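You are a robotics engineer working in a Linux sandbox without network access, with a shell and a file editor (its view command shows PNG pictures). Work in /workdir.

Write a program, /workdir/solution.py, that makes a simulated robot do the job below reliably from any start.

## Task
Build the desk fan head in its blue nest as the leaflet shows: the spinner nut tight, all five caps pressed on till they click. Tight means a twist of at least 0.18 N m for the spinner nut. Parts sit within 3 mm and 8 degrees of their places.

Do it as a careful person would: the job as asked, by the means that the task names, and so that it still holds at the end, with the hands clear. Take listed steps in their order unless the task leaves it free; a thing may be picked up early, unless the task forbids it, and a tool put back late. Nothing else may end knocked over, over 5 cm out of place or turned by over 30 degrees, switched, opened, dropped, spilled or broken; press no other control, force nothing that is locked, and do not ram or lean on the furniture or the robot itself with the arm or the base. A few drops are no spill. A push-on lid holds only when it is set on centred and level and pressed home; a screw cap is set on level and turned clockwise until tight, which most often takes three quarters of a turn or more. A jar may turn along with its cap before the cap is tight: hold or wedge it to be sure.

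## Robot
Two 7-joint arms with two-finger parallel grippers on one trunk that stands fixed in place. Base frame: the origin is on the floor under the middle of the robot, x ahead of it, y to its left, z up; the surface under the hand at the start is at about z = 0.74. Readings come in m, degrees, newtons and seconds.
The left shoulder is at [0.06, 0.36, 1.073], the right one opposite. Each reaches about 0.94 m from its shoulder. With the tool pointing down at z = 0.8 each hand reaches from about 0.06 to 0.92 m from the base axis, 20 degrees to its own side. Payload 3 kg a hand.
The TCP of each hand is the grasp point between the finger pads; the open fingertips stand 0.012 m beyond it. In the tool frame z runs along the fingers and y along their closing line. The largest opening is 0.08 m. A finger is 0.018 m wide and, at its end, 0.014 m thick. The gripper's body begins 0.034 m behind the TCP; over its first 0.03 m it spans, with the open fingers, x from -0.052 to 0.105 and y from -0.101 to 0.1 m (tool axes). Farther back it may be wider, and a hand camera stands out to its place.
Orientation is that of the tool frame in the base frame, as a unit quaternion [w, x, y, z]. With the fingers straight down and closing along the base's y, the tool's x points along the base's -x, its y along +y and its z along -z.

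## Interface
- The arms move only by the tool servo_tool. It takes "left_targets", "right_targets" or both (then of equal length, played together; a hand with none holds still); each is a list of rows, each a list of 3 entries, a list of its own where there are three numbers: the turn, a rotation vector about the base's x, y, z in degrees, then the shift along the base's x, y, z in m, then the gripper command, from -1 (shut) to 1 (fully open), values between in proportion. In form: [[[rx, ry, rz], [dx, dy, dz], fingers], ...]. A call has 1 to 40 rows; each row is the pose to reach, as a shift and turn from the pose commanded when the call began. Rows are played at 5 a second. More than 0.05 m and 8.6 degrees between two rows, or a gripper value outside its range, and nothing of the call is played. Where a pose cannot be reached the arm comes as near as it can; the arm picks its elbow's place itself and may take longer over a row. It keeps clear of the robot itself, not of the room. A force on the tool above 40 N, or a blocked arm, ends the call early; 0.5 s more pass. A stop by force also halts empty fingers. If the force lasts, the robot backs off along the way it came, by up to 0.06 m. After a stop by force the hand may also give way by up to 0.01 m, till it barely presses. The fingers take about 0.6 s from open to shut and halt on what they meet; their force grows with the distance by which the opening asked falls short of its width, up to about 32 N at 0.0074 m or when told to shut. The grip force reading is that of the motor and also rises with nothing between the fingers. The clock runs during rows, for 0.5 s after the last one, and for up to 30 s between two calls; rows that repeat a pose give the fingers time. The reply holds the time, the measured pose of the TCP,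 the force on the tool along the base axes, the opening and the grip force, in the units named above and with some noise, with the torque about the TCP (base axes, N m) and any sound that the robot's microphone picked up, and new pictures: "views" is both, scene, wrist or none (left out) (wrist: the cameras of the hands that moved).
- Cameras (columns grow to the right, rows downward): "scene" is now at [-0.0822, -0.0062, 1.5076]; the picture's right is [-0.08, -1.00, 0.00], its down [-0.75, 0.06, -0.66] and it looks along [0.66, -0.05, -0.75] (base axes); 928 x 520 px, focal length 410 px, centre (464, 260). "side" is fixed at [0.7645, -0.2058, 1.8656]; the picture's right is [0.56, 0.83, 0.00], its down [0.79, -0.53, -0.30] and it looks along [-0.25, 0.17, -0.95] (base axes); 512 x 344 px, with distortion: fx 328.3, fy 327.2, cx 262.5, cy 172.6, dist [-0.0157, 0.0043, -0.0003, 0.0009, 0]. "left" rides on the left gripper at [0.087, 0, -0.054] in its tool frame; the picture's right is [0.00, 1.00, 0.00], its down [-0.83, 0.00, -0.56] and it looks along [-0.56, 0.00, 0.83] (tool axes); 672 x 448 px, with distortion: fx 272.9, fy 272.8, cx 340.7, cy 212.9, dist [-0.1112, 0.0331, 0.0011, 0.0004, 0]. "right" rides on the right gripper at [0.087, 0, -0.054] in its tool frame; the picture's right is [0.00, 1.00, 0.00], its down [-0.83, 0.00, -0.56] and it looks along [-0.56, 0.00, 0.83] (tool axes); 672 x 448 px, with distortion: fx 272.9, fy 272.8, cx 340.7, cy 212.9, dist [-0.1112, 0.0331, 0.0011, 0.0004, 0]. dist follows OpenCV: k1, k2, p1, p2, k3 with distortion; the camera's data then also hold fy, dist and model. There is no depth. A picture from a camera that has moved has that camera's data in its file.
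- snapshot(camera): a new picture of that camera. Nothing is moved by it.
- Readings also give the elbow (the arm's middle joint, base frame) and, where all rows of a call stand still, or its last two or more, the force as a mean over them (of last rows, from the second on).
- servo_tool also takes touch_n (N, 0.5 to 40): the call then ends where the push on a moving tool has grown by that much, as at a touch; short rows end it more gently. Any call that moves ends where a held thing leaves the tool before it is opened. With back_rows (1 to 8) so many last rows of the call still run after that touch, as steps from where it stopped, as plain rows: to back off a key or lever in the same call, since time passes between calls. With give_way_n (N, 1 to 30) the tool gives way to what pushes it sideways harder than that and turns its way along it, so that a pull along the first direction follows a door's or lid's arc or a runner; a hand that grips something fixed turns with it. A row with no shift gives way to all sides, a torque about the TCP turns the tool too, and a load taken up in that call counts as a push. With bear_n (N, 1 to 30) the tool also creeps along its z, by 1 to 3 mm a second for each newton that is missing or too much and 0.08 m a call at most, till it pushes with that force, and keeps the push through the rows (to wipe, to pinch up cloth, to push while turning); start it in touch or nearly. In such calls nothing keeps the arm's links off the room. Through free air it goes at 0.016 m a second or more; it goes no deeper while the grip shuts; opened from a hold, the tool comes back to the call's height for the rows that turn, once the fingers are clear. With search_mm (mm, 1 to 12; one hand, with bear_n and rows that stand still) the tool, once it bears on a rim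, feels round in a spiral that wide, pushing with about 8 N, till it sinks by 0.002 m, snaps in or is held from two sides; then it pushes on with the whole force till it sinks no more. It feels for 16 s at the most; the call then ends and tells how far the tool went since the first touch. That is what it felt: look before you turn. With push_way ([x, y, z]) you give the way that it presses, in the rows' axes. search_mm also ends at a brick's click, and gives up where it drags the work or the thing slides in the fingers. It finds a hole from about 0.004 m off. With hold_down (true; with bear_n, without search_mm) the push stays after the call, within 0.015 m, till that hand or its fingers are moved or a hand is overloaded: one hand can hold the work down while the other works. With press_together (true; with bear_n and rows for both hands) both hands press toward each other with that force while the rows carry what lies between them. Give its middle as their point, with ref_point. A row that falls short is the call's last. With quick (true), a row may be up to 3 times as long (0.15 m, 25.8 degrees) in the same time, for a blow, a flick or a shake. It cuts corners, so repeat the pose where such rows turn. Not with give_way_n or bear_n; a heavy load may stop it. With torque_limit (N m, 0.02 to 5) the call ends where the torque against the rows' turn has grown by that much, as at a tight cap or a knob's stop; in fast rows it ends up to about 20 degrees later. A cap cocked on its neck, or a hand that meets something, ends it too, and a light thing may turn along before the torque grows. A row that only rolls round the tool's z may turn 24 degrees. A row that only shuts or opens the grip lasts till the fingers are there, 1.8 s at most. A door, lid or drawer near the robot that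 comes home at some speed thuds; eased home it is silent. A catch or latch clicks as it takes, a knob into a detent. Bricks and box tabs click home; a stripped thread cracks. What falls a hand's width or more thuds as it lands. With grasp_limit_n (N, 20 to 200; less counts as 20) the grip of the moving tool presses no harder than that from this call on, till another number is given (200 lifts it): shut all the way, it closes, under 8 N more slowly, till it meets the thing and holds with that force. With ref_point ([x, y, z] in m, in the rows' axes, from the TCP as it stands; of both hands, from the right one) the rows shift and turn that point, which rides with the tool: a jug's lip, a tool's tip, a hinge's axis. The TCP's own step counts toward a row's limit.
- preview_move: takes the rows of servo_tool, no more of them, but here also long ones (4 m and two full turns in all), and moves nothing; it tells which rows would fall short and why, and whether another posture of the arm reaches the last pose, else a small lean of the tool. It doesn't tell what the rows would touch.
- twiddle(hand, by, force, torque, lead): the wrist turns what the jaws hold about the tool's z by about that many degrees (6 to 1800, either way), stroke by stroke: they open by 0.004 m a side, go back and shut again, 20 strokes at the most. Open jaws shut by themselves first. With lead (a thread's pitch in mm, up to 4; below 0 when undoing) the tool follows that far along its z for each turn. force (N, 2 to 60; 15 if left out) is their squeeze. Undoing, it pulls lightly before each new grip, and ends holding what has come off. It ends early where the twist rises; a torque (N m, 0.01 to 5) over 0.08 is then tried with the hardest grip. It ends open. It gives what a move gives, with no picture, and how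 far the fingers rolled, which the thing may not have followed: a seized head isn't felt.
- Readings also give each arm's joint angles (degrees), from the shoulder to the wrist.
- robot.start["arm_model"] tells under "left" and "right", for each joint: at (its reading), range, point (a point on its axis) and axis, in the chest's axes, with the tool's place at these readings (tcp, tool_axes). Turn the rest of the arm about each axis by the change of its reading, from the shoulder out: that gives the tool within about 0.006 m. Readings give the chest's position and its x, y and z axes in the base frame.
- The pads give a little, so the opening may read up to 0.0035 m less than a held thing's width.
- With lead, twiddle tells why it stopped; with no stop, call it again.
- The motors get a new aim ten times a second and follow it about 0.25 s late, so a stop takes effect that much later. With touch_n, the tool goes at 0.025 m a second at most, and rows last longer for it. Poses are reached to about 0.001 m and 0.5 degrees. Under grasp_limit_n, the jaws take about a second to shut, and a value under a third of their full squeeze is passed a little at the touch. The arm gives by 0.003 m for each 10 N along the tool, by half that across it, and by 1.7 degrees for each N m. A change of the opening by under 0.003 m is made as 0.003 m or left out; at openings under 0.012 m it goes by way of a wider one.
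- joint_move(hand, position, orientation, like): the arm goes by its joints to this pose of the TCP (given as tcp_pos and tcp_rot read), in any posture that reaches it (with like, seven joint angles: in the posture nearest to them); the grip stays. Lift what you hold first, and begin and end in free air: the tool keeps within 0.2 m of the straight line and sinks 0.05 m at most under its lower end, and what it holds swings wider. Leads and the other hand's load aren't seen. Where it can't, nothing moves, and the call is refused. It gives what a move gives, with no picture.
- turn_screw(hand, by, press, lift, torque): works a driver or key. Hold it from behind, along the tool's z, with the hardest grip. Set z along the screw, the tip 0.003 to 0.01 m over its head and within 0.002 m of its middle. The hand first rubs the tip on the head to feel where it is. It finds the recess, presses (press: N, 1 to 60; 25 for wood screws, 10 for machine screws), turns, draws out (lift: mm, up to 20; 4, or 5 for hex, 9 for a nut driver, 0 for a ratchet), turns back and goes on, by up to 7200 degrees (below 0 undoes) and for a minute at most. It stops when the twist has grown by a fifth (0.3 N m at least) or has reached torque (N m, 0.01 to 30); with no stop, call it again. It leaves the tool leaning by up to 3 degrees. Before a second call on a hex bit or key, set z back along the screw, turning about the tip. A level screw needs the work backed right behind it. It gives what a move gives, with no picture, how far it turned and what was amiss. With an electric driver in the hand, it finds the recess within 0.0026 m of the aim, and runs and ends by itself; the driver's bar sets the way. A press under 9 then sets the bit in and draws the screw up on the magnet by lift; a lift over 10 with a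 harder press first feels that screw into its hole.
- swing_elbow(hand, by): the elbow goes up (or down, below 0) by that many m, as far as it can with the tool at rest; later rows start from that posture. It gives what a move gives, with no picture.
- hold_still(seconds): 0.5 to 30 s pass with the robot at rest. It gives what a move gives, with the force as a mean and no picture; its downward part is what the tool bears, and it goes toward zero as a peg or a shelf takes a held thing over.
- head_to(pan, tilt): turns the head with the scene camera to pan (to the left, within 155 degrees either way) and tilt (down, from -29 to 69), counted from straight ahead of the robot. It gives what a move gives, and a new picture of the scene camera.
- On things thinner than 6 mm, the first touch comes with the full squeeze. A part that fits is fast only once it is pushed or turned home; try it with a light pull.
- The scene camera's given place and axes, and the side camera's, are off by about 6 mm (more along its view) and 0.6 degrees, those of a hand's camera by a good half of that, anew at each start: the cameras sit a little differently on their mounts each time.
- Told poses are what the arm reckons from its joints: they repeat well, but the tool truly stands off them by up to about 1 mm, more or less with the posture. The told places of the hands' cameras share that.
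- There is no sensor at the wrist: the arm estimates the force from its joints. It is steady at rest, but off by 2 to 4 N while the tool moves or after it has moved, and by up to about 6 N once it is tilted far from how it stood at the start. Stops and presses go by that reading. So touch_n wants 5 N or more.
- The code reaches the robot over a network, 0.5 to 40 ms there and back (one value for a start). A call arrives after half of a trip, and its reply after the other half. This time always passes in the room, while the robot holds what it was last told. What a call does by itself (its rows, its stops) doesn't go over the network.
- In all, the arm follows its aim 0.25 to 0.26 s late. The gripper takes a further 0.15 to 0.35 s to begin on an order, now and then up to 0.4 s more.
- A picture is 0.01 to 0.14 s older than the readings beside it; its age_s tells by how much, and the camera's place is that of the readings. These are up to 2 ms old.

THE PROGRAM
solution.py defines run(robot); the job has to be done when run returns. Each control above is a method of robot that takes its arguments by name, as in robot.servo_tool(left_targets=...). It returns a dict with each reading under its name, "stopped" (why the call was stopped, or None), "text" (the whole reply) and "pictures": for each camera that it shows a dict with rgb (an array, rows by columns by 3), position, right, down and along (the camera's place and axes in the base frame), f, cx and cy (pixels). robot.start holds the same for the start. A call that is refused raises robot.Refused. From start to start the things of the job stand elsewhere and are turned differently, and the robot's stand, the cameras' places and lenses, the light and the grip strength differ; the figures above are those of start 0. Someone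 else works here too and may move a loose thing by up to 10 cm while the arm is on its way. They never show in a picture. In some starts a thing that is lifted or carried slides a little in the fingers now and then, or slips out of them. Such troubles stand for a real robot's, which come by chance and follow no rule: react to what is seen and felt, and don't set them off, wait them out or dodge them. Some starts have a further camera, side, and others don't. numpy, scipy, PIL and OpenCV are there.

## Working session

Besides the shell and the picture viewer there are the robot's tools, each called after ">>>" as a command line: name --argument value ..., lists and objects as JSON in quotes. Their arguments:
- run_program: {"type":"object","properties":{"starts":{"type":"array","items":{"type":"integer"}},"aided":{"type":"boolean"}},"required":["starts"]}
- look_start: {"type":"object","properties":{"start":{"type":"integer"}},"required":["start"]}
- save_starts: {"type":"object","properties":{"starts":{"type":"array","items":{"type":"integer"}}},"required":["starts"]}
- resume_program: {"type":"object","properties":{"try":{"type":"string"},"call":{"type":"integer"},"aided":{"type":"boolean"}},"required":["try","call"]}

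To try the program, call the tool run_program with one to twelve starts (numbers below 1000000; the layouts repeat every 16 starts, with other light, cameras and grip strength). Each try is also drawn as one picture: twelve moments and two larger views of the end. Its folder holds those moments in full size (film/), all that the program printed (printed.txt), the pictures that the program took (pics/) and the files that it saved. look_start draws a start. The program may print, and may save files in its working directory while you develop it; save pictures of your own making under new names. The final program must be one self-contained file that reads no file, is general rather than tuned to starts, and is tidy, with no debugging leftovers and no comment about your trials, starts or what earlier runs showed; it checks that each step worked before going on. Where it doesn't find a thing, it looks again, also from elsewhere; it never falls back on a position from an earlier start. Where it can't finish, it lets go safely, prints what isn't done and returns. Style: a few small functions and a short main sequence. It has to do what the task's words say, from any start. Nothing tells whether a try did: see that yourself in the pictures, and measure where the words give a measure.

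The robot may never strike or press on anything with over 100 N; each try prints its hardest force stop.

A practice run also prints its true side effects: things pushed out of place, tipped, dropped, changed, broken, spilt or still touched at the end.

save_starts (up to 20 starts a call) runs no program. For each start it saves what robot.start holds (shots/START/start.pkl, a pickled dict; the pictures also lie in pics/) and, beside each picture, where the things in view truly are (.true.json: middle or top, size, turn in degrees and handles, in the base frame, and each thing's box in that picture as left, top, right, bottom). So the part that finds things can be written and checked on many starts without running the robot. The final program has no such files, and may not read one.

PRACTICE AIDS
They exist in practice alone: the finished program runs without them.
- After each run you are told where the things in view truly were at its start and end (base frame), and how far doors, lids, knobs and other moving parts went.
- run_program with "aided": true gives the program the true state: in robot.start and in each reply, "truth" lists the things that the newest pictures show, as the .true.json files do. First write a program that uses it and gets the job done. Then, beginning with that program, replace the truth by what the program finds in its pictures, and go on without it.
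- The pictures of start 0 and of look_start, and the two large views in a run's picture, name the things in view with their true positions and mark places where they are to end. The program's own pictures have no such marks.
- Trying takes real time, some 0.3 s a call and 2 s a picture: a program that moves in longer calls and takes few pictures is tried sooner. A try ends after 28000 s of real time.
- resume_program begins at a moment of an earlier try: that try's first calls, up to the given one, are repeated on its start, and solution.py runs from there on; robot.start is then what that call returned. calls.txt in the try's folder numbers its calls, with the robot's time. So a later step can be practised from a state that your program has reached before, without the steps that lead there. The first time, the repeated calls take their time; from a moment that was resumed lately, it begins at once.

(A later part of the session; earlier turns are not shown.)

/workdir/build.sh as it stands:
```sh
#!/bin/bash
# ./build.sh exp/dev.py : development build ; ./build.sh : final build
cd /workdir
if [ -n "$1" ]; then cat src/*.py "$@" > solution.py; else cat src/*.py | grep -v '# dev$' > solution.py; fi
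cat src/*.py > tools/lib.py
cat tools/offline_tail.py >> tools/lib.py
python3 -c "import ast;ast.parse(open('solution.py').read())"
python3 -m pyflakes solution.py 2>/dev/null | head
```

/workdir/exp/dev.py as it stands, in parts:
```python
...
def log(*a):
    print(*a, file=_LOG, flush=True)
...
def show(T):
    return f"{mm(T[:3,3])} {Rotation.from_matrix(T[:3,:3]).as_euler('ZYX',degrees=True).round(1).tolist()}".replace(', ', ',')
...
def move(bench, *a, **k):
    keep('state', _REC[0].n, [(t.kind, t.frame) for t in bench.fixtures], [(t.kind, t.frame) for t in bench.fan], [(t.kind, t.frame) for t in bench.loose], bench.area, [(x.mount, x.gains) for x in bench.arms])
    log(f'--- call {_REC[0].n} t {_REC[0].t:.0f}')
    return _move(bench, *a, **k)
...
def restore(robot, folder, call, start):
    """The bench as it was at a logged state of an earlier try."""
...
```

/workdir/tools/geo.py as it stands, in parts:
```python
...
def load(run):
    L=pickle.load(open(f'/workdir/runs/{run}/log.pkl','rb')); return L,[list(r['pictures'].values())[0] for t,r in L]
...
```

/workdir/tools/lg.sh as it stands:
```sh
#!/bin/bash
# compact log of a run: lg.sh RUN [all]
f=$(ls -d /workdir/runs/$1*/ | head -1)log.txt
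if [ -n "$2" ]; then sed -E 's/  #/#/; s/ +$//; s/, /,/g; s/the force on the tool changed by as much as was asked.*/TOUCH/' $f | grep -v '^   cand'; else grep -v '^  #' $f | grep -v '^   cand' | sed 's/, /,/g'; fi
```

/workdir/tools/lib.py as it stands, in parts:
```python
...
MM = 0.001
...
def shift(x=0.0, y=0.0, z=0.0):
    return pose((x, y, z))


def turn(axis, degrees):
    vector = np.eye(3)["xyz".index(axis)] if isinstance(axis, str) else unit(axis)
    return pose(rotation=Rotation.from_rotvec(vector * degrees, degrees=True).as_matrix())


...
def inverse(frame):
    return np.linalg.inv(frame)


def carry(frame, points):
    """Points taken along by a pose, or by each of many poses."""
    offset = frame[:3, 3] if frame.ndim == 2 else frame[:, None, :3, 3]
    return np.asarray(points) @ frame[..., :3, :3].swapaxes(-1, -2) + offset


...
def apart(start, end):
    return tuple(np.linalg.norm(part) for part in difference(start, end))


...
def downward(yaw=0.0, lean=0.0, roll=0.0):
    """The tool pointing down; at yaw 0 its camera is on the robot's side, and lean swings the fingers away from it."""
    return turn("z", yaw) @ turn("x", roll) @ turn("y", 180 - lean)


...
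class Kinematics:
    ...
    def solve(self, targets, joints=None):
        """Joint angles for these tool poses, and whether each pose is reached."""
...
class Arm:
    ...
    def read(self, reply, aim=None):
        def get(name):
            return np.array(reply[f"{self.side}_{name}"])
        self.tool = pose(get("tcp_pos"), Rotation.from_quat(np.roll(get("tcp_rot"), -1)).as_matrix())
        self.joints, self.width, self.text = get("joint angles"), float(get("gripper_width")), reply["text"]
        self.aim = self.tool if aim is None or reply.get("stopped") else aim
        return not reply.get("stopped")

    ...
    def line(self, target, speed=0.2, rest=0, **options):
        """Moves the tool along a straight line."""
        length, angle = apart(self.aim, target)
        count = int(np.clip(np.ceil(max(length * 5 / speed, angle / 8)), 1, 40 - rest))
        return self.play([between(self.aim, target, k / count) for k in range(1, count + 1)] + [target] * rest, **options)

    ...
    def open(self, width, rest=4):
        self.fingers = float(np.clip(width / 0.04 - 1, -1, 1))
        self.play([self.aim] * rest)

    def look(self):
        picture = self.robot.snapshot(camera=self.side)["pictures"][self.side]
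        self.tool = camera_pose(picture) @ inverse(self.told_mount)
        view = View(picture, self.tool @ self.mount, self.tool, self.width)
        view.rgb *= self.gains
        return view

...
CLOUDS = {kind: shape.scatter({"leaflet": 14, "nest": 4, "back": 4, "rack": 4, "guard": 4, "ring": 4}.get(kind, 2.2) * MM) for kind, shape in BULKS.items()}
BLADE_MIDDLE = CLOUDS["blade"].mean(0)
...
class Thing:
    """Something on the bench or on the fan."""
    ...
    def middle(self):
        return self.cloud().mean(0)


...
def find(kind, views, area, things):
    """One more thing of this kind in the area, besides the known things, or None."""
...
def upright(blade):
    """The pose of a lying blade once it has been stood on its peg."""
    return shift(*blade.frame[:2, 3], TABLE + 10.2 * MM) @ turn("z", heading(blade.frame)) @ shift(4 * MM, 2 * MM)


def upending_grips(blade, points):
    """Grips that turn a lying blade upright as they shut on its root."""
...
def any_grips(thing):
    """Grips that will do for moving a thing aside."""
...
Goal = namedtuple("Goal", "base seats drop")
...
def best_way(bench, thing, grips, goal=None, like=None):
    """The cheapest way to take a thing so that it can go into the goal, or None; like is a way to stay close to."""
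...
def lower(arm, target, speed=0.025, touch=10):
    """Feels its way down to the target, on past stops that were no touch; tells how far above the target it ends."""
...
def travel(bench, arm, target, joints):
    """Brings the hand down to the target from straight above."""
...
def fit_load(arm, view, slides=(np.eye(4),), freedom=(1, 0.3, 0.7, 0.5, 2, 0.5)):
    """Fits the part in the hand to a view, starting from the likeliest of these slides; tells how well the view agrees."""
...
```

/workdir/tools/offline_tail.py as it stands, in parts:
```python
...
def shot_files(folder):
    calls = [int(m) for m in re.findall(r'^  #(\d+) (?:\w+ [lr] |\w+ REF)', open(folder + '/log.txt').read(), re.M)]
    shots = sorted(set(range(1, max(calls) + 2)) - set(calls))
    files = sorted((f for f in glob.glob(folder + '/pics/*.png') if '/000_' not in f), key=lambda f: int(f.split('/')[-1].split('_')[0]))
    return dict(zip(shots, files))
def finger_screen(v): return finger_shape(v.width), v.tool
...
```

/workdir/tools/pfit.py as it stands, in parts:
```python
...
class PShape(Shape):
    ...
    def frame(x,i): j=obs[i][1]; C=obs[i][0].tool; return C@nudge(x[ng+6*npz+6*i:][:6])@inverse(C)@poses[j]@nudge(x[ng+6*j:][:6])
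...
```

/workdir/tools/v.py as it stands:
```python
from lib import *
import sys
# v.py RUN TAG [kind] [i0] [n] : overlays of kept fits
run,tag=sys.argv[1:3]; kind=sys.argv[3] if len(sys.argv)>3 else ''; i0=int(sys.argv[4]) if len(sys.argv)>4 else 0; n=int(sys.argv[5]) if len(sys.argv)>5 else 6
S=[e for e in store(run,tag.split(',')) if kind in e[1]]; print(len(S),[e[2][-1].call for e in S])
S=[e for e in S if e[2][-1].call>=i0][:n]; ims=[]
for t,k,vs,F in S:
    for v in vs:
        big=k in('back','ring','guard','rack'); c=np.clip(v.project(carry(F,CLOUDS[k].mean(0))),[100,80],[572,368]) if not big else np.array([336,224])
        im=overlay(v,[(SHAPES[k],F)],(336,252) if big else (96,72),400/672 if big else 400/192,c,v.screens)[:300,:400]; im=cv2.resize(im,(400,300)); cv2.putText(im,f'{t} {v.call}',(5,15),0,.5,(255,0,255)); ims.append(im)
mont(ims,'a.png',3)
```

View /workdir/tmp/a.png

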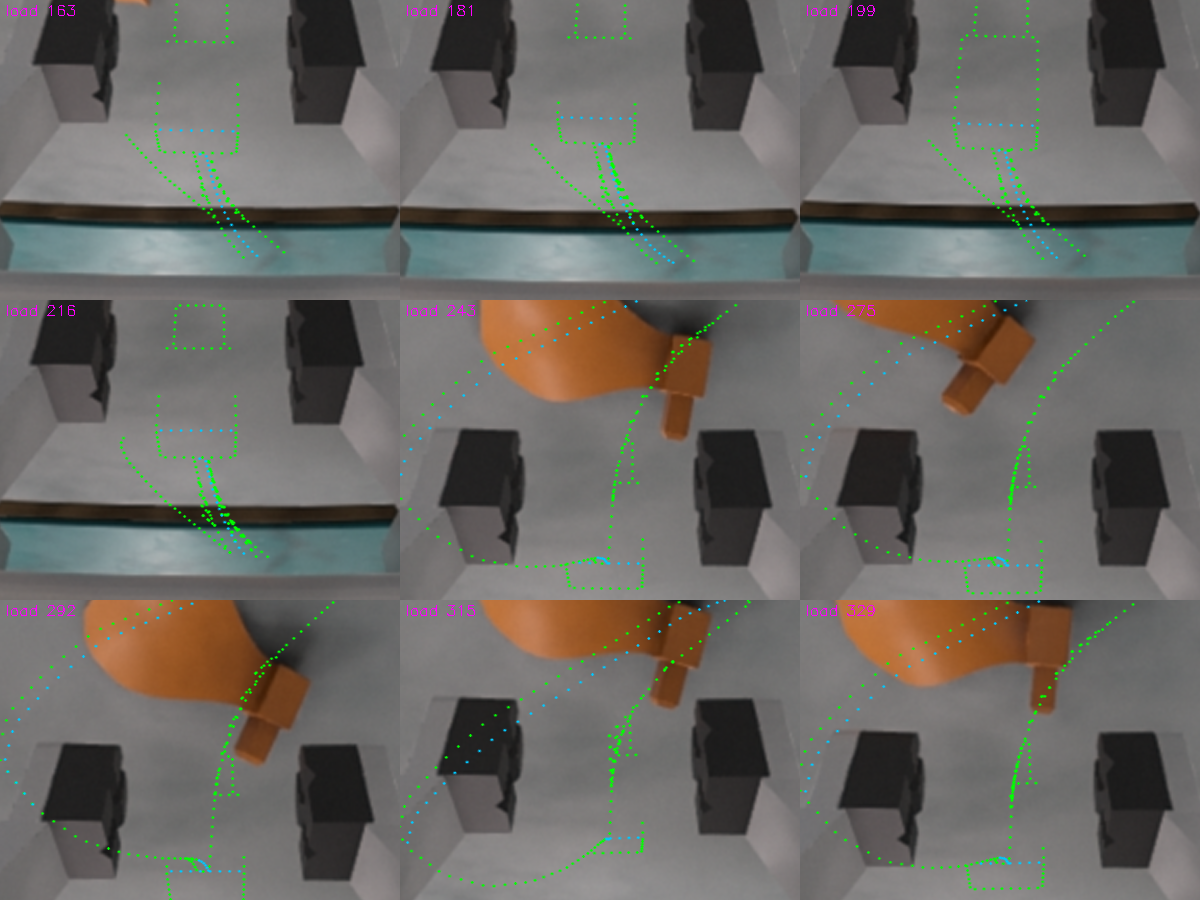

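```bash
cd /workdir && ls runs/027_start0/pics | grep png | wc -l; ls runs/027_start0/pics | grep png | head -8 | tr '\n' ' '; grep -c snapshot runs/027_start0/calls.txt; python3 - <<'E'
s=open('/workdir/tools/offline_tail.py').read()
s=s.replace('''shots = sorted(set(range(1, max(calls) + 2)) - set(calls))''','''total = re.findall(r'calls (\\d+) t', open(folder + '/log.txt').read())
    shots = sorted(set(range(1, (int(total[-1]) if total else max(calls)) + 1)) - set(calls))''').replace("dict(zip(shots, files))","dict(zip(shots[::-1], files[::-1]))")
open('/workdir/tools/offline_tail.py','w').write(s)
E
./build.sh exp/dev.py; cd tools; python3 v.py 027 load blade 190 9
```

```text
71
328_right.png 331_right.png 333_right.png 341_right.png 350_right.png 352_right.png 371_right.png 373_right.png 140
20 [13, 50, 67, 81, 99, 130, 163, 181, 199, 216, 243, 275, 292, 315, 329, 353, 371, 388, 405, 419]
```

View /workdir/tmp/a.png

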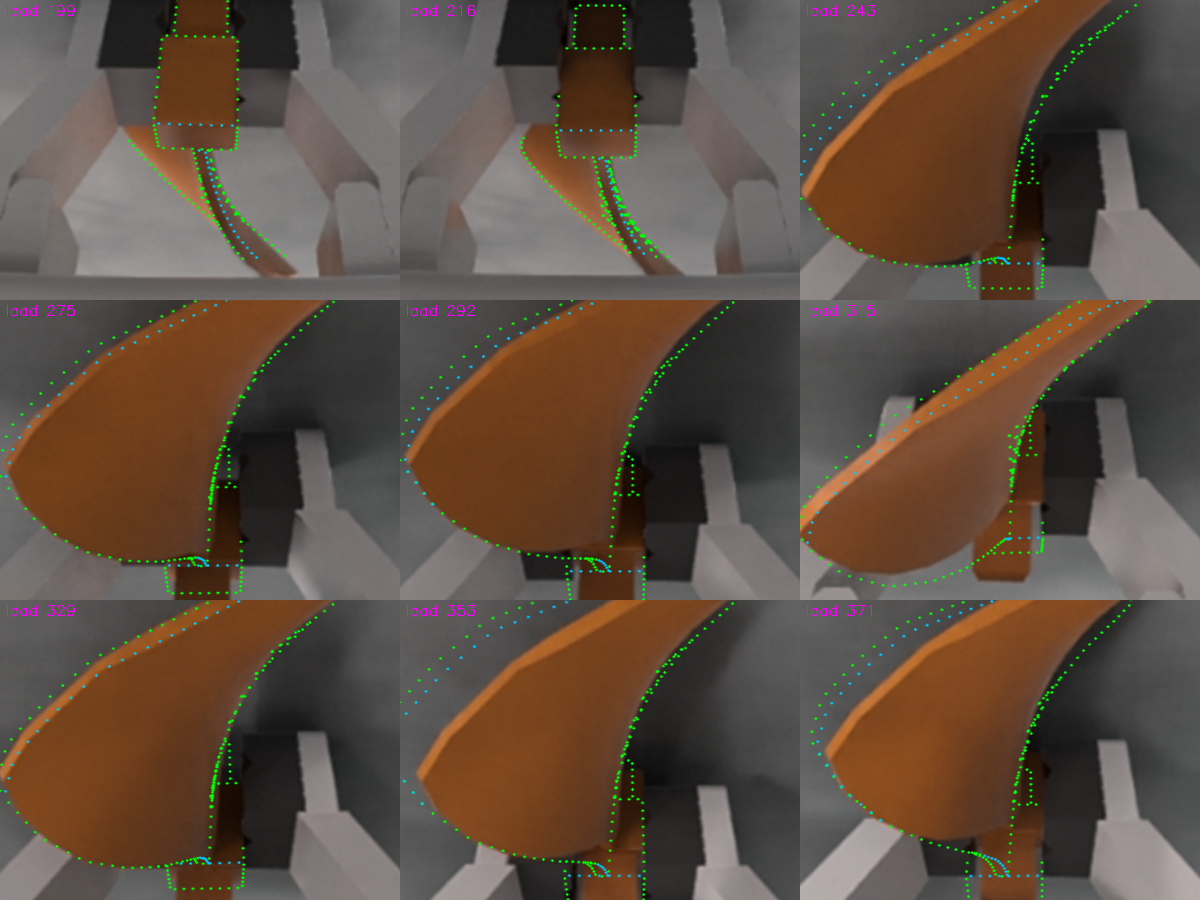

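```bash
cd /workdir && cat > exp/f1.py <<'E'
def experiment(robot):
    b = restore(robot, '026_start0', 289, 0); A = b.arms[1]
    t = min((t for t in b.loose if t.kind == 'blade'), key=lambda t: t.frame[1, 3]); b.loose.remove(t); mid = t.middle(); home = mid.copy()
    variants = [(13.2, 0, 0), (14.4, 0, 0), (15.5, 0, 0), (13.6, -3, 0), (13.6, 3, 0), (13.6, 0, -2)]
    for trial in range(48):
        h, x, y = variants[trial % 6]
        A.open(0.032, 1); H = shift(*mid[:2], 0.80) @ downward(-90); A.line(H @ shift(-0.06, 0.035), rest=1); vs = [A.look()]; A.line(H, rest=1); vs.append(A.look())
        t = find('blade', vs, mid[:2, None] + (-0.04, 0.04), [])
        if not upending_grips(t, np.zeros((1, 3))):
            log('odd', show(t.frame)); b.loose.append(t); move(b, best_way(b, t, any_grips(t))); t = b.loose.pop(); mid = t.middle(); continue
        G = upright(t) @ shift(x * MM, y * MM, (h - 10.2) * MM) @ downward()
        q, ok = A.chain.solve(G)
        if apart(A.tool, G)[1] > 80: travel(b, A, shift(z=0.04) @ G, q)
        A.line(shift(z=0.02) @ G); lower(A, G, touch=7); tr = []
        for w in (0, 0):
            A.open(w * MM); tr.append(f"{A.width * 1e3:.1f}" + 'S' * ('left the tool' in A.text) + 'F' * ('passed its limit' in A.text))
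        out = ''; mid = t.middle()
        if 0.01 < A.width < 0.013:
            A.open(A.width + 3.2 * MM); A.line(shift(z=(23.5 - h) * MM) @ A.aim, 0.02, rest=1); A.open(0, 5); out = f'{A.width*1e3:.1f} '
            A.load = Thing('blade', inverse(A.tool) @ upright(t)); v = A.look()
            a = fit_load(A, v, [shift(x * MM, 0, z * MM) @ turn("y", pitch) for x in range(-12, 13, 2) for z in (0, -2) for pitch in range(-16, 17, 4)], (3, 0.3, 1, 0.7, 4, 0.7))
            F = A.tool @ A.load.frame; out += ' ' + show(downward() @ A.load.frame) + f' {a:.2f}'
            T = A.aim; A.line(shift(z=0.01) @ T); D = shift(*(home - carry(F, BLADE_MIDDLE))[:2]); A.line(D @ shift(z=0.01) @ T); A.line(D @ T, 0.03); mid = home.copy(); A.load = None
        log('T', f'{h},{x},{y}', ' '.join(tr), '|', out)
        A.open(0.036, 5); A.line(shift(z=0.03) @ A.aim)
E
./build.sh exp/dev.py exp/f1.py
```

```text
(no output)
```

>>> resume_program --try "runs/026_start0" --call 289

```text
start 0: the program ran to its end; ended at 2151 s after 1061 calls; force stops 0; side effects: none; picture: runs/028_start0/film.png
truly, at the start (base frame, m): spacer ring middle [0.434, -0.072, 0.744], turned -28.0 degrees; impeller hub middle [0.46, -0.312, 0.746], turned 11.0 degrees; fan blade middle [0.483, 0.357, 0.752], turned -51.0 degrees; fan blade middle [0.471, 0.265, 0.769], turned 0.0 degrees; fan blade middle [0.471, 0.215, 0.769], turned 0.0 degrees; fan blade middle [0.471, 0.165, 0.769], turned 0.0 degrees; fan blade middle [0.471, 0.115, 0.769], turned 0.0 degrees; fan blade middle [0.512, -0.211, 0.748], turned 132.0 degrees; clamp disc middle [0.484, -0.549, 0.744], turned -75.0 degrees; rim ring middle [0.705, 0.139, 0.755], turned -102.0 degrees; wire front guard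 middle [0.685, -0.282, 0.759], turned 89.0 degrees; spinner nut middle [0.468, -0.382, 0.748], turned -65.0 degrees; stud cap middle [0.548, 0.099, 0.747], turned -74.0 degrees; stud cap middle [0.404, -0.192, 0.747], turned 44.0 degrees; stud cap middle [0.484, -0.1, 0.747], turned 122.0 degrees; stud cap middle [0.56, -0.311, 0.747], turned 62.0 degrees
truly, at the end (base frame, m): spacer ring middle [0.606, -0.07, 0.802], turned -58.0 degrees; impeller hub middle [0.605, -0.07, 0.813], turned 151.0 degrees; fan blade middle [0.483, 0.357, 0.752], turned -51.0 degrees; fan blade middle [0.643, -0.091, 0.826], turned -29.0 degrees; fan blade middle [0.604, -0.026, 0.826], turned 91.0 degrees; fan blade middle [0.568, -0.092, 0.826], turned -149.0 degrees; fan blade middle [0.643, -0.048, 0.826], turned 31.0 degrees; fan blade middle [0.686, -0.452, 0.748], turned -31.0 degrees; clamp disc middle [0.484, -0.549, 0.744], turned -75.0 degrees; rim ring middle [0.705, 0.139, 0.755], turned -102.0 degrees; wire front guard middle [0.685, -0.282, 0.759], turned 89.0 degrees; spinner nut middle [0.468, -0.382, 0.748], turned -65.0 degrees; stud cap middle [0.548, 0.099, 0.747], turned -74.0 degrees; stud cap middle [0.404, -0.192, 0.747], turned 44.0 degrees; stud cap middle [0.484, -0.1, 0.747], turned 122.0 degrees; stud cap middle [0.56, -0.311, 0.747], turned 62.0 degrees
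```

```bash
cd /workdir && tools/lg.sh 028 | grep -v '^  ' | sort -s -k2,2 | cut -c1-200
```

```text
T 13.2,0,0 12.0 12.0 | 11.4  [-1.1,-0.0,-10.6] [-1.5,7.1,1.0] 0.53
T 13.2,0,0 12.0 12.0 | 11.9  [12.7,-0.3,-10.7] [0.5,12.0,0.1] 0.33
T 13.2,0,0 12.0 12.0 | 11.4  [-0.4,-0.2,-11.3] [-0.2,5.3,-0.1] 0.54
T 13.2,0,0 12.0 12.0 | 11.4  [4.8,-0.3,-13.4] [-0.4,7.0,-0.4] 0.51
T 13.2,0,0 12.0 12.0 | 11.4  [0.7,0.1,-10.6] [-0.2,6.3,0.8] 0.58
T 13.2,0,0 12.1 12.1 | 11.4  [1.9,0.1,-10.3] [-0.6,6.3,0.9] 0.56
T 13.2,0,0 12.0 12.0 | 11.4  [-4.8,0.4,-10.9] [-0.3,5.5,0.5] 0.56
T 13.2,0,0 12.2 12.1 | 12.0  [5.5,0.3,-10.6] [-0.5,7.8,0.4] 0.45
T 13.6,-3,0 8.6 8.6 | 
T 13.6,-3,0 12.0 12.0 | 11.4  [0.2,0.2,-10.5] [-0.3,4.7,1.0] 0.51
T 13.6,-3,0 12.0 12.0 | 11.4  [8.3,-0.2,-11.2] [0.3,7.6,-0.2] 0.65
T 13.6,-3,0 8.6 8.6 | 
T 13.6,-3,0 12.0 12.0 | 0.0  [7.5,0.2,-11.4] [0.1,16.0,0.2] 0.03
T 13.6,-3,0 12.1 12.0 | 11.4  [3.1,0.3,-10.6] [-0.5,4.8,0.3] 0.48
T 13.6,-3,0 12.0 12.0 | 11.4  [4.7,0.2,-10.3] [-0.1,5.2,0.7] 0.57
T 13.6,-3,0 12.0 12.0 | 11.4  [2.3,0.4,-10.8] [-0.4,5.9,0.4] 0.50
T 13.6,0,-2 8.6 8.6 | 
T 13.6,0,-2 12.0 12.0 | 11.4  [2.6,1.7,-13.9] [-1.5,3.0,0.1] 0.33
T 13.6,0,-2 11.5 11.5 | 12.0  [6.8,2.0,-12.2] [0.1,10.4,-0.2] 0.12
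T 13.6,0,-2 12.0 12.0 | 11.4  [-0.7,1.7,-10.7] [-1.2,4.6,0.6] 0.28
T 13.6,0,-2 12.1 12.1 | 12.0  [11.3,1.5,-10.7] [-1.1,10.4,0.2] 0.35
T 13.6,0,-2 12.0 12.0 | 12.0  [10.0,1.3,-10.5] [-0.9,11.6,0.0] 0.23
T 13.6,0,-2 12.0 12.0 | 11.3  [3.8,1.4,-11.0] [-1.4,5.6,-0.1] 0.52
T 13.6,0,-2 12.0 12.0 | 11.4  [-0.8,1.6,-10.0] [-0.9,6.0,0.7] 0.21
T 13.6,3,0 12.0 12.0 | 11.4  [-8.4,0.3,-10.7] [-1.1,4.2,0.9] 0.61
T 13.6,3,0 12.1 12.0 | 11.4  [-4.1,0.1,-9.4] [-0.4,7.5,1.1] 0.58
T 13.6,3,0 12.1 12.1 | 11.4  [-5.6,0.2,-9.6] [-0.9,8.2,0.9] 0.55
T 13.6,3,0 12.1 12.1 | 11.4  [-3.5,0.1,-10.9] [-1.5,3.9,0.5] 0.60
T 13.6,3,0 12.0 12.0 | 11.4  [-3.7,0.2,-9.8] [-0.2,7.0,0.7] 0.60
T 13.6,3,0 12.2 12.2 | 11.3  [-5.7,0.2,-8.8] [0.1,6.5,0.3] 0.61
T 13.6,3,0 12.1 12.1 | 11.4  [-4.2,0.3,-11.2] [-0.2,3.4,0.7] 0.59
T 13.6,3,0 12.1 12.1 | 12.1  [-2.3,-0.4,-10.2] [-1.1,10.2,-0.1] 0.47
T 14.4,0,0 12.0 12.0 | 11.3  [2.8,-0.2,-11.6] [-1.1,4.9,0.2] 0.46
T 14.4,0,0 12.0 12.0 | 11.4  [-1.9,0.3,-10.6] [-0.3,6.7,0.9] 0.55
T 14.4,0,0 12.0 12.0 | 11.4  [-0.4,0.0,-10.3] [-0.4,7.1,1.2] 0.54
T 14.4,0,0 12.0 12.0 | 11.4  [2.1,0.3,-10.0] [-0.3,6.2,0.6] 0.50
T 14.4,0,0 12.0 12.0 | 11.4  [4.8,0.3,-10.5] [-0.6,4.3,0.6] 0.52
T 14.4,0,0 12.0 12.0 | 11.4  [5.6,-0.3,-12.0] [-0.6,5.8,-0.0] 0.52
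T 14.4,0,0 12.0 12.0 | 11.4  [-6.3,0.1,-10.2] [-0.4,5.9,-0.2] 0.59
T 14.4,0,0 12.0 12.0 | 11.4  [-0.7,0.3,-10.6] [-0.7,5.5,0.5] 0.64
T 15.5,0,0 12.0 12.0 | 11.4  [-4.4,0.1,-10.4] [-0.5,7.6,0.9] 0.47
T 15.5,0,0 12.0 12.0 | 12.0  [2.0,-0.0,-9.4] [-0.2,9.2,0.6] 0.55
T 15.5,0,0 12.0 12.0 | 11.4  [-3.1,0.1,-11.8] [-1.1,4.0,1.0] 0.59
T 15.5,0,0 12.0 12.0 | 12.1  [10.0,0.1,-10.4] [0.0,11.7,0.8] 0.49
T 15.5,0,0 12.0 12.0 | 11.4  [-0.3,-0.1,-11.2] [0.1,4.4,-0.8] 0.45
T 15.5,0,0 12.1 12.0 | 11.4  [-3.4,0.2,-10.4] [-0.7,3.7,0.5] 0.53
T 15.5,0,0 12.0 12.0 | 11.4  [-1.8,0.3,-10.3] [-0.4,4.6,0.6] 0.64
T 15.5,0,0 15.3 15.3 | 
cpu 19 calls 1061 t 2151
```

```bash
cd /workdir && cat > tools/sub.py <<'E'
def sub(f,a,b,n=1):
    f='/workdir/src/'+f if not f.startswith('/') else f
    import glob; f=glob.glob(f+'*')[0]
    s=open(f).read(); assert a in s,(f,a); open(f,'w').write(s.replace(a,b) if n==0 else s.replace(a,b,n))
E
cd tools; python3 - <<'E'
from sub import sub
sub('74','@ shift(4 * MM, 2 * MM)','@ shift(2 * MM, 2 * MM)')
sub('74','carry(upright(blade) @ shift(x=-4 * MM), CLOUDS','carry(upright(blade) @ shift(x=-2 * MM), CLOUDS')
sub('74','''upright(blade) @ shift(z=5.3 * MM) @ downward(yaw), shift(z=15 * MM) @ downward(yaw),
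                 11.7 * MM, 32 * MM, yaw / 180)''','''upright(blade) @ shift(5 * MM, 0, 4 * MM) @ downward(yaw), shift(5 * MM, 0, 11 * MM) @ downward(yaw),
                 11.7 * MM, 32 * MM, yaw / 90)''')
sub('76','return Goal(rack, free, 0.0)','return Goal(rack, free, 5.5 * MM)')
sub('85','''    """Shuts the fingers step by step on a lying blade's root, which stands it on its peg, and takes it again higher up."""
    for width in (23, 20, 17, 14, 0):
        arm.open(width * MM)
''','''    """Shuts the fingers on a lying blade's root, which stands it on its peg, and slides them up to take it higher."""
    arm.open(0)
    arm.open(0)
''')
sub('85','arm.line(shift(z=8 * MM) @ arm.aim, 0.02, rest=1)','arm.line(shift(z=9.5 * MM) @ arm.aim, 0.02, rest=1)')
sub('85','''    held = inverse(arm.tool) @ (upright(thing) if upending else way.frame)
''','''    held = inverse(grip.held) if upending else inverse(arm.tool) @ way.frame
''')
sub('85','for x in range(-12, 13, 2) for z in (0, -2) for pitch in range(-16, 17, 4)]','for x in range(-14, 15, 2) for z in (-1, 1) for pitch in range(-16, 17, 4)]')
E
cd ..; ./build.sh exp/dev.py
```

```text
(no output)
```

>>> run_program --starts '[0,3]'

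```text
start 0: the program ran to its end; ended at 1584 s after 871 calls; force stops 0; side effects: none; picture: runs/029_start0/film.png
truly, at the start (base frame, m): spacer ring middle [0.434, -0.072, 0.744], turned -28.0 degrees; impeller hub middle [0.46, -0.312, 0.746], turned 11.0 degrees; fan blade middle [0.483, 0.357, 0.752], turned -51.0 degrees; fan blade middle [0.471, 0.265, 0.769], turned 0.0 degrees; fan blade middle [0.471, 0.215, 0.769], turned 0.0 degrees; fan blade middle [0.471, 0.165, 0.769], turned 0.0 degrees; fan blade middle [0.471, 0.115, 0.769], turned 0.0 degrees; fan blade middle [0.512, -0.211, 0.748], turned 132.0 degrees; clamp disc middle [0.484, -0.549, 0.744], turned -75.0 degrees; rim ring middle [0.705, 0.139, 0.755], turned -102.0 degrees; wire front guard middle [0.685, -0.282, 0.759], turned 89.0 degrees; spinner nut middle [0.468, -0.382, 0.748], turned -65.0 degrees; stud cap middle [0.548, 0.099, 0.747], turned -74.0 degrees; stud cap middle [0.404, -0.192, 0.747], turned 44.0 degrees; stud cap middle [0.484, -0.1, 0.747], turned 122.0 degrees; stud cap middle [0.56, -0.311, 0.747], turned 62.0 degrees
truly, at the end (base frame, m): spacer ring middle [0.605, -0.07, 0.802], turned -58.0 degrees; impeller hub middle [0.605, -0.07, 0.813], turned 150.0 degrees; fan blade middle [0.605, -0.027, 0.826], turned 91.0 degrees; fan blade middle [0.643, -0.092, 0.826], turned -30.0 degrees; fan blade middle [0.567, -0.049, 0.826], turned 151.0 degrees; fan blade middle [0.642, -0.048, 0.826], turned 30.0 degrees; fan blade middle [0.568, -0.093, 0.826], turned -149.0 degrees; fan blade middle [0.605, -0.113, 0.826], turned -90.0 degrees; clamp disc middle [0.604, -0.07, 0.837], turned -62.0 degrees; rim ring middle [0.605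, -0.07, 0.829], turned -179.0 degrees; wire front guard middle [0.605, -0.069, 0.863], turned -89.0 degrees; spinner nut middle [0.605, -0.07, 0.85], turned 155.0 degrees; stud cap middle [0.542, -0.135, 0.855], turned 60.0 degrees; stud cap middle [0.54, -0.007, 0.855], turned 165.0 degrees; stud cap middle [0.67, -0.133, 0.855], turned 92.0 degrees; stud cap middle [0.668, -0.005, 0.855], turned -161.0 degrees
the disc is not where it was; looking again
the fan head is built

start 3: the program ran to its end; ended at 1915 s after 1125 calls; force stops 0; side effects: none; picture: runs/029_start3/film.png
truly, at the start (base frame, m): spacer ring middle [0.444, -0.475, 0.744], turned 142.0 degrees; impeller hub middle [0.469, -0.392, 0.746], turned -30.0 degrees; fan blade middle [0.453, 0.27, 0.75], turned -144.0 degrees; fan blade middle [0.419, -0.062, 0.748], turned 109.0 degrees; fan blade middle [0.471, 0.116, 0.769], turned 0.0 degrees; fan blade middle [0.471, 0.066, 0.769], turned 0.0 degrees; fan blade middle [0.657, 0.252, 0.748], turned 58.0 degrees; fan blade middle [0.468, -0.22, 0.748], turned -95.0 degrees; clamp disc middle [0.512, -0.538, 0.744], turned -172.0 degrees; rim ring middle [0.697, 0.04, 0.755], turned 170.0 degrees; wire front guard middle [0.714, -0.394, 0.759], turned -101.0 degrees; spinner nut middle [0.565, -0.402, 0.748], turned 70.0 degrees; stud cap middle [0.53, 0.088, 0.747], turned -50.0 degrees; stud cap middle [0.586, -0.335, 0.747], turned 172.0 degrees; stud cap middle [0.762, -0.194, 0.747], turned 176.0 degrees; stud cap middle [0.456, -0.525, 0.747], turned 94.0 degrees
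truly, at the end (base frame, m): spacer ring middle [0.606, -0.17, 0.802], turned 47.0 degrees; impeller hub middle [0.606, -0.17, 0.813], turned -29.0 degrees; fan blade middle [0.605, -0.126, 0.826], turned 91.0 degrees; fan blade middle [0.592, 0.385, 0.747], turned 62.0 degrees; fan blade middle [0.567, -0.149, 0.826], turned 151.0 degrees; fan blade middle [0.643, -0.147, 0.826], turned 31.0 degrees; fan blade middle [0.606, -0.213, 0.826], turned -89.0 degrees; fan blade middle [0.468, -0.22, 0.748], turned -95.0 degrees; clamp disc middle [0.512, -0.538, 0.744], turned -172.0 degrees; rim ring middle [0.697, 0.04, 0.755], turned 170.0 degrees; wire front guard middle [0.714, -0.394, 0.759], turned -101.0 degrees; spinner nut middle [0.565, -0.402, 0.748], turned 70.0 degrees; stud cap middle [0.53, 0.088, 0.747], turned -50.0 degrees; stud cap middle [0.586, -0.335, 0.747], turned 172.0 degrees; stud cap middle [0.762, -0.194, 0.747], turned 176.0 degrees; stud cap middle [0.456, -0.525, 0.747], turned 94.0 degrees
the spacer is not where it was; looking again
the blade cannot be set in as it is held; looking again
the blade did not stand up; looking again
no blade gets onto the fan; looking again
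the blade is not where it was put; looking again
no blade gets onto the fan; looking again
not done: blade, blade, disc, nut, ring, guard, stud cap, stud cap, stud cap, stud cap, centre cap
```

```bash
cd /workdir && tools/lg.sh 029_start0 | grep -v '^survey' | awk '/--- call 2[4-9]/{p=1} p' | grep -v '^---' | cut -c1-150
```

```text
TAKE blade right 1.3 any_grips None [513.4,-210.8,753.6] [-138.4,0.0,-180.0]
  see blade [0.2,-0.9,-0.2] [0.1,-0.3,0.1] 0.84 0.93 3
  shut 0.0 57.6 57.9 [-0.4,0.0,0.0] [0.3,0.0,-0.0]
PUT blade [688.1,-462.1,758.1] [180.0,-15.0,180.0]
  short 0.5
TAKE blade right 0.3 <lambda> rack [688.1,-480.0,754.2] [-87.8,0.0,180.0]
  see blade [0.3,-0.0,1.0] [0.2,0.4,-0.2] 0.79 0.74 3
  shut 0.2 11.4 11.7 [0.6,-0.5,-9.7] [-0.1,0.0,0.2]
  load blade [3.8,0.0,1.1] [-1.1,7.5,1.1] 0.5 w 11.4
  load blade [-0.1,0.1,0.0] [-0.1,0.1,0.1] 0.42 w 11.4
  load blade [-0.2,-0.1,-0.0] [-0.5,0.5,0.1] 0.44 w 11.4
  base rack [0.4,0.3,0.2] [-0.1,-0.8,-0.1] 0.75 3 1.5
  sink 6.2 [0.6,0.2]
  searched -0.8 [-0.8,-0.2]
  seated blade [0.5,0.4,0.6] [-0.2,2.2,-1.5] 0.61 True
TAKE blade left 2.7 root_grips hub [458.1,315.7,779.4] [179.6,-1.4,-178.4]
  see blade [-1.0,-0.2,0.0] [0.3,0.2,-0.5] 0.72 0.84 3
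    near blade [-0.7,0.2,-0.1] [0.3,-0.2,-0.0] 0.63
  shut 0.2 11.1 11.7 [-0.4,0.0,-0.2] [0.3,-0.3,0.1]
  load blade [-0.0,0.0,-0.0] [-0.1,-0.6,-0.2] 0.65 w 11.1
  load blade [-0.2,-0.0,0.1] [-0.2,0.4,0.0] 0.67 w 11.1
  base hub [0.4,0.1,-1.2] [0.3,-0.1,-0.0] 0.68 3 0.9
  sink 1.1 [0.3,0.3]
  seated blade [0.4,0.5,0.3] [0.5,1.1,0.5] 0.66 True
TAKE blade left 1.5 any_grips None [483.8,360.5,754.6] [68.9,0.0,180.0]
  see blade [0.3,0.2,-0.3] [-0.7,-0.4,-1.2] 0.74 0.75 3
  shut 0.0 61.7 62.1 [0.4,0.4,-0.1] [-0.1,-0.0,0.2]
PUT blade [488.4,439.1,758.2] [180.0,-30.0,180.0]
  short -0.1
TAKE blade left 0.6 <lambda> rack [486.8,423.4,754.2] [-119.6,0.0,-180.0]
  see blade [0.1,-0.7,0.7] [0.5,0.6,-0.2] 0.65 0.64 3
  shut 0.1 11.4 11.7 [-0.1,-0.2,-9.1] [0.1,-0.1,0.1]
  load blade [-1.1,0.3,1.2] [-0.4,5.2,0.6] 0.49 w 11.4
  load blade [-0.3,0.1,0.0] [-0.0,-0.3,-0.1] 0.59 w 11.4
  load blade [0.4,-0.2,-0.3] [-0.0,0.6,-0.1] 0.49 w 11.4
  base rack [-0.7,0.1,-0.2] [0.2,-0.1,0.2] 0.78 3 1.1
  sink 7.6 [0.0,-0.3]
  searched -1.4 [-3.2,0.3]
  seated blade [0.8,0.3,0.8] [-0.4,2.4,0.2] 0.54 True
TAKE blade right 2.0 root_grips hub [457.7,65.0,779.6] [179.7,-1.5,179.8]
  see blade [0.1,0.1,1.3] [0.1,0.3,-0.9] 0.78 0.79 3
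  shut -0.3 11.1 11.7 [-0.8,-0.0,0.4] [0.0,-0.0,0.2]
  load blade [-0.7,-0.0,-0.1] [0.0,0.1,-0.5] 0.68 w 11.1
  load blade [-0.4,-0.1,0.2] [-0.1,0.0,-0.2] 0.67 w 11.1
  base hub [-1.7,-0.0,0.5] [0.9,0.1,0.0] 0.76 3 0.8
  sink 1.4 [0.2,-0.0]
  seated blade [0.9,-0.1,0.8] [0.1,1.5,0.7] 0.75 True
TAKE disc right 1.2 setting_grips back [483.7,-549.4,753.4] [-30.0,-0.0,180.0]
  see disc [0.0,-0.0,-0.0] [0.0,0.0,0.0] 0.0 0.0 3
FAILED the disc is not where it was
TAKE disc right 1.6 setting_grips back [454.8,-472.4,753.4] [135.0,0.0,-180.0]
  see disc [0.5,-0.4,1.0] [0.0,-0.0,-0.0] 0.85 0.92 3
  shut 0.1 47.8 48.6 [-0.1,0.1,-0.2] [0.2,-0.0,0.1]
  load disc [-0.3,-0.0,0.2] [0.0,0.6,-0.1] 0.84 w 47.8
  load disc [-0.0,-0.0,-0.2] [0.0,-0.1,-0.1] 0.65 w 47.8
  base back [1.0,0.2,0.5] [-0.1,0.1,-0.1] 0.79 3 1.1
  sink 0.1 [0.3,-0.2]
  seated disc [0.4,0.3,0.7] [0.2,-0.2,-0.1] 0.62 True
TAKE nut right 0.5 setting_grips back [468.8,-381.9,756.1] [-15.0,0.0,180.0]
  see nut [-0.5,-0.2,0.7] [0.0,-0.0,-0.0] 0.83 0.87 3
  shut 0.2 28.0 28.8 [-0.4,-0.1,-0.2] [-0.1,-0.0,-0.0]
  load nut [-0.2,-0.1,-0.4] [-0.0,0.1,-0.1] 0.69 w 28.0
  load nut [-0.2,0.1,0.1] [-0.0,0.2,0.1] 0.71 w 28.0
  base back [-0.3,0.5,0.1] [-0.1,-0.1,0.0] 0.72 3 0.0
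  sink -1.1 [-0.2,-0.0]
  tight 104.3
  seated nut [-0.4,0.0,-0.4] [0.2,0.1,-0.2] 0.75 True
TAKE ring left 0.0 setting_grips back [715.2,220.2,771.5] [173.6,0.0,-180.0]
  see ring [-0.9,0.6,-0.8] [-0.0,-0.0,-0.0] 0.87 0.9 3
  shut 0.1 2.8 4.0 [0.2,0.2,-0.1] [-0.0,0.0,-0.0]
  load ring [0.1,1.6,-0.4] [-1.1,-0.0,-0.0] 0.75 w 2.8
  load ring [0.2,0.2,-0.2] [-0.0,-0.4,0.2] 0.68 w 2.8
  base back [-0.4,-0.7,-0.6] [1.3,0.1,0.0] 0.7 3 0.0
  sink -1.2 [0.6,0.1]
  seated ring [0.5,-0.3,0.1] [-0.1,-0.1,0.1] 0.62 True
TAKE guard right 0.0 setting_grips back [685.4,-281.8,774.6] [103.6,0.0,180.0]
  see guard [-0.2,-0.6,1.0] [0.0,0.0,0.0] 0.77 0.79 3
  shut 0.3 34.8 36.0 [0.2,-0.0,-0.3] [0.2,-0.1,0.1]
  load guard [-0.3,-0.1,-0.3] [-0.1,-0.0,-0.2] 0.75 w 34.7
  load guard [0.0,-0.0,-0.1] [0.0,0.0,0.1] 0.71 w 34.7
  base back [0.3,0.3,-0.9] [0.0,-0.1,0.1] 0.67 3 0.0
  sink 1.4 [-0.3,0.1]
  seated guard [0.2,0.2,1.4] [0.1,0.2,-0.0] 0.77 True
TAKE stud cap right 0.1 setting_grips guard [560.9,-311.0,756.5] [105.0,-0.0,-180.0]
  see stud cap [0.2,-0.8,0.5] [0.0,-0.0,-0.0] 0.9 0.92 3
  shut 0.3 13.1 14.0 [-0.4,-0.4,-0.3] [0.0,0.2,-0.0]
  load stud cap [0.5,0.0,-0.1] [0.0,-0.9,0.0] 0.7 w 13.1
  load stud cap [0.3,-0.0,-0.3] [0.0,0.2,-0.0] 0.96 w 13.1
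  base guard [1.0,-0.4,0.4] [0.1,-0.1,0.0] 0.74 3 0.1
  sink -0.6 [0.2,0.3]
  click 12 106.8
  seated stud cap [0.1,-0.9,-0.0] [-0.1,0.5,0.3] 0.84 True
TAKE stud cap left 0.1 setting_grips guard [549.0,98.0,757.6] [75.0,0.0,-180.0]
  see stud cap [-0.7,0.2,-1.1] [-0.0,0.0,-0.0] 0.83 0.91 3
  shut -0.0 12.9 14.0 [0.1,-0.1,-0.1] [-0.0,-0.2,-0.0]
  load stud cap [1.0,0.0,0.2] [0.0,-1.0,0.0] 0.53 w 12.9
  load stud cap [-0.5,-0.1,-0.0] [-0.0,0.9,-0.1] 0.67 w 12.9
  base guard [-0.8,0.8,0.8] [-0.1,0.1,0.2] 0.64 3 0.1
  sink -1.3 [-0.0,-0.0]
  click 20 107.3
  seated stud cap [-0.7,-0.2,0.0] [0.0,-0.4,0.8] 0.84 True
TAKE stud cap left 0.0 setting_grips guard [405.0,-191.8,756.8] [15.0,0.0,-180.0]
  see stud cap [-0.8,-0.3,-0.2] [-0.0,0.0,-0.0] 0.88 0.91 3
  shut 0.0 12.8 14.0 [-0.7,-0.2,-0.0] [-0.2,0.0,0.1]
  load stud cap [0.7,-0.0,0.1] [0.0,-0.7,0.0] 0.74 w 12.8
  load stud cap [-0.3,0.1,0.1] [-0.0,0.4,0.0] 0.68 w 12.8
  base guard [0.1,-0.2,-0.1] [-0.0,0.1,-0.0] 0.64 3 0.1
  sink -1.5 [-0.1,-0.1]
  click 20 107.9
  seated stud cap [-0.2,0.2,0.8] [0.0,0.2,-0.3] 0.9 True
TAKE stud cap left 2.7 setting_grips guard [484.2,-100.1,759.5] [-165.0,24.0,180.0]
  see stud cap [0.5,-0.0,-0.6] [0.0,-0.0,-0.0] 0.89 0.94 3
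  shut 0.1 12.8 14.0 [-0.4,0.4,-0.1] [-0.1,-0.1,-0.1]
  load stud cap [0.6,0.0,0.6] [0.0,0.1,0.0] 0.72 w 12.8
  load stud cap [0.4,-0.0,-0.1] [0.0,-0.3,-0.0] 0.88 w 12.8
  base guard [-0.7,-1.0,-0.0] [-0.3,-0.1,-0.1] 0.6 3 0.5
  sink 0.6 [0.6,-0.4]
  click 16 106.5
  seated stud cap [0.7,-0.6,-0.2] [0.0,0.4,0.1] 0.92 True
TAKE centre cap right 0.0 setting_grips guard [584.2,-450.8,753.1] [-15.0,0.0,-180.0]
  see centre cap [-0.5,0.5,1.5] [-0.0,0.0,-0.0] 0.91 0.98 3
  shut 0.3 32.9 34.0 [-0.1,0.2,-0.3] [-0.1,0.0,-0.1]
  load centre cap [0.2,0.0,0.3] [0.0,-1.6,-0.0] 0.87 w 32.9
  load centre cap [-0.8,-0.0,0.5] [0.0,0.7,0.0] 0.89 w 32.9
  base guard [1.1,1.0,0.1] [-0.2,0.1,-0.1] 0.69 3 0.0
  sink 2.0 [0.0,0.1]
  click 12 137.0
  seated centre cap [1.0,0.2,1.3] [0.1,-0.1,0.0] 0.96 True
cpu 109 calls 871 t 1584
```

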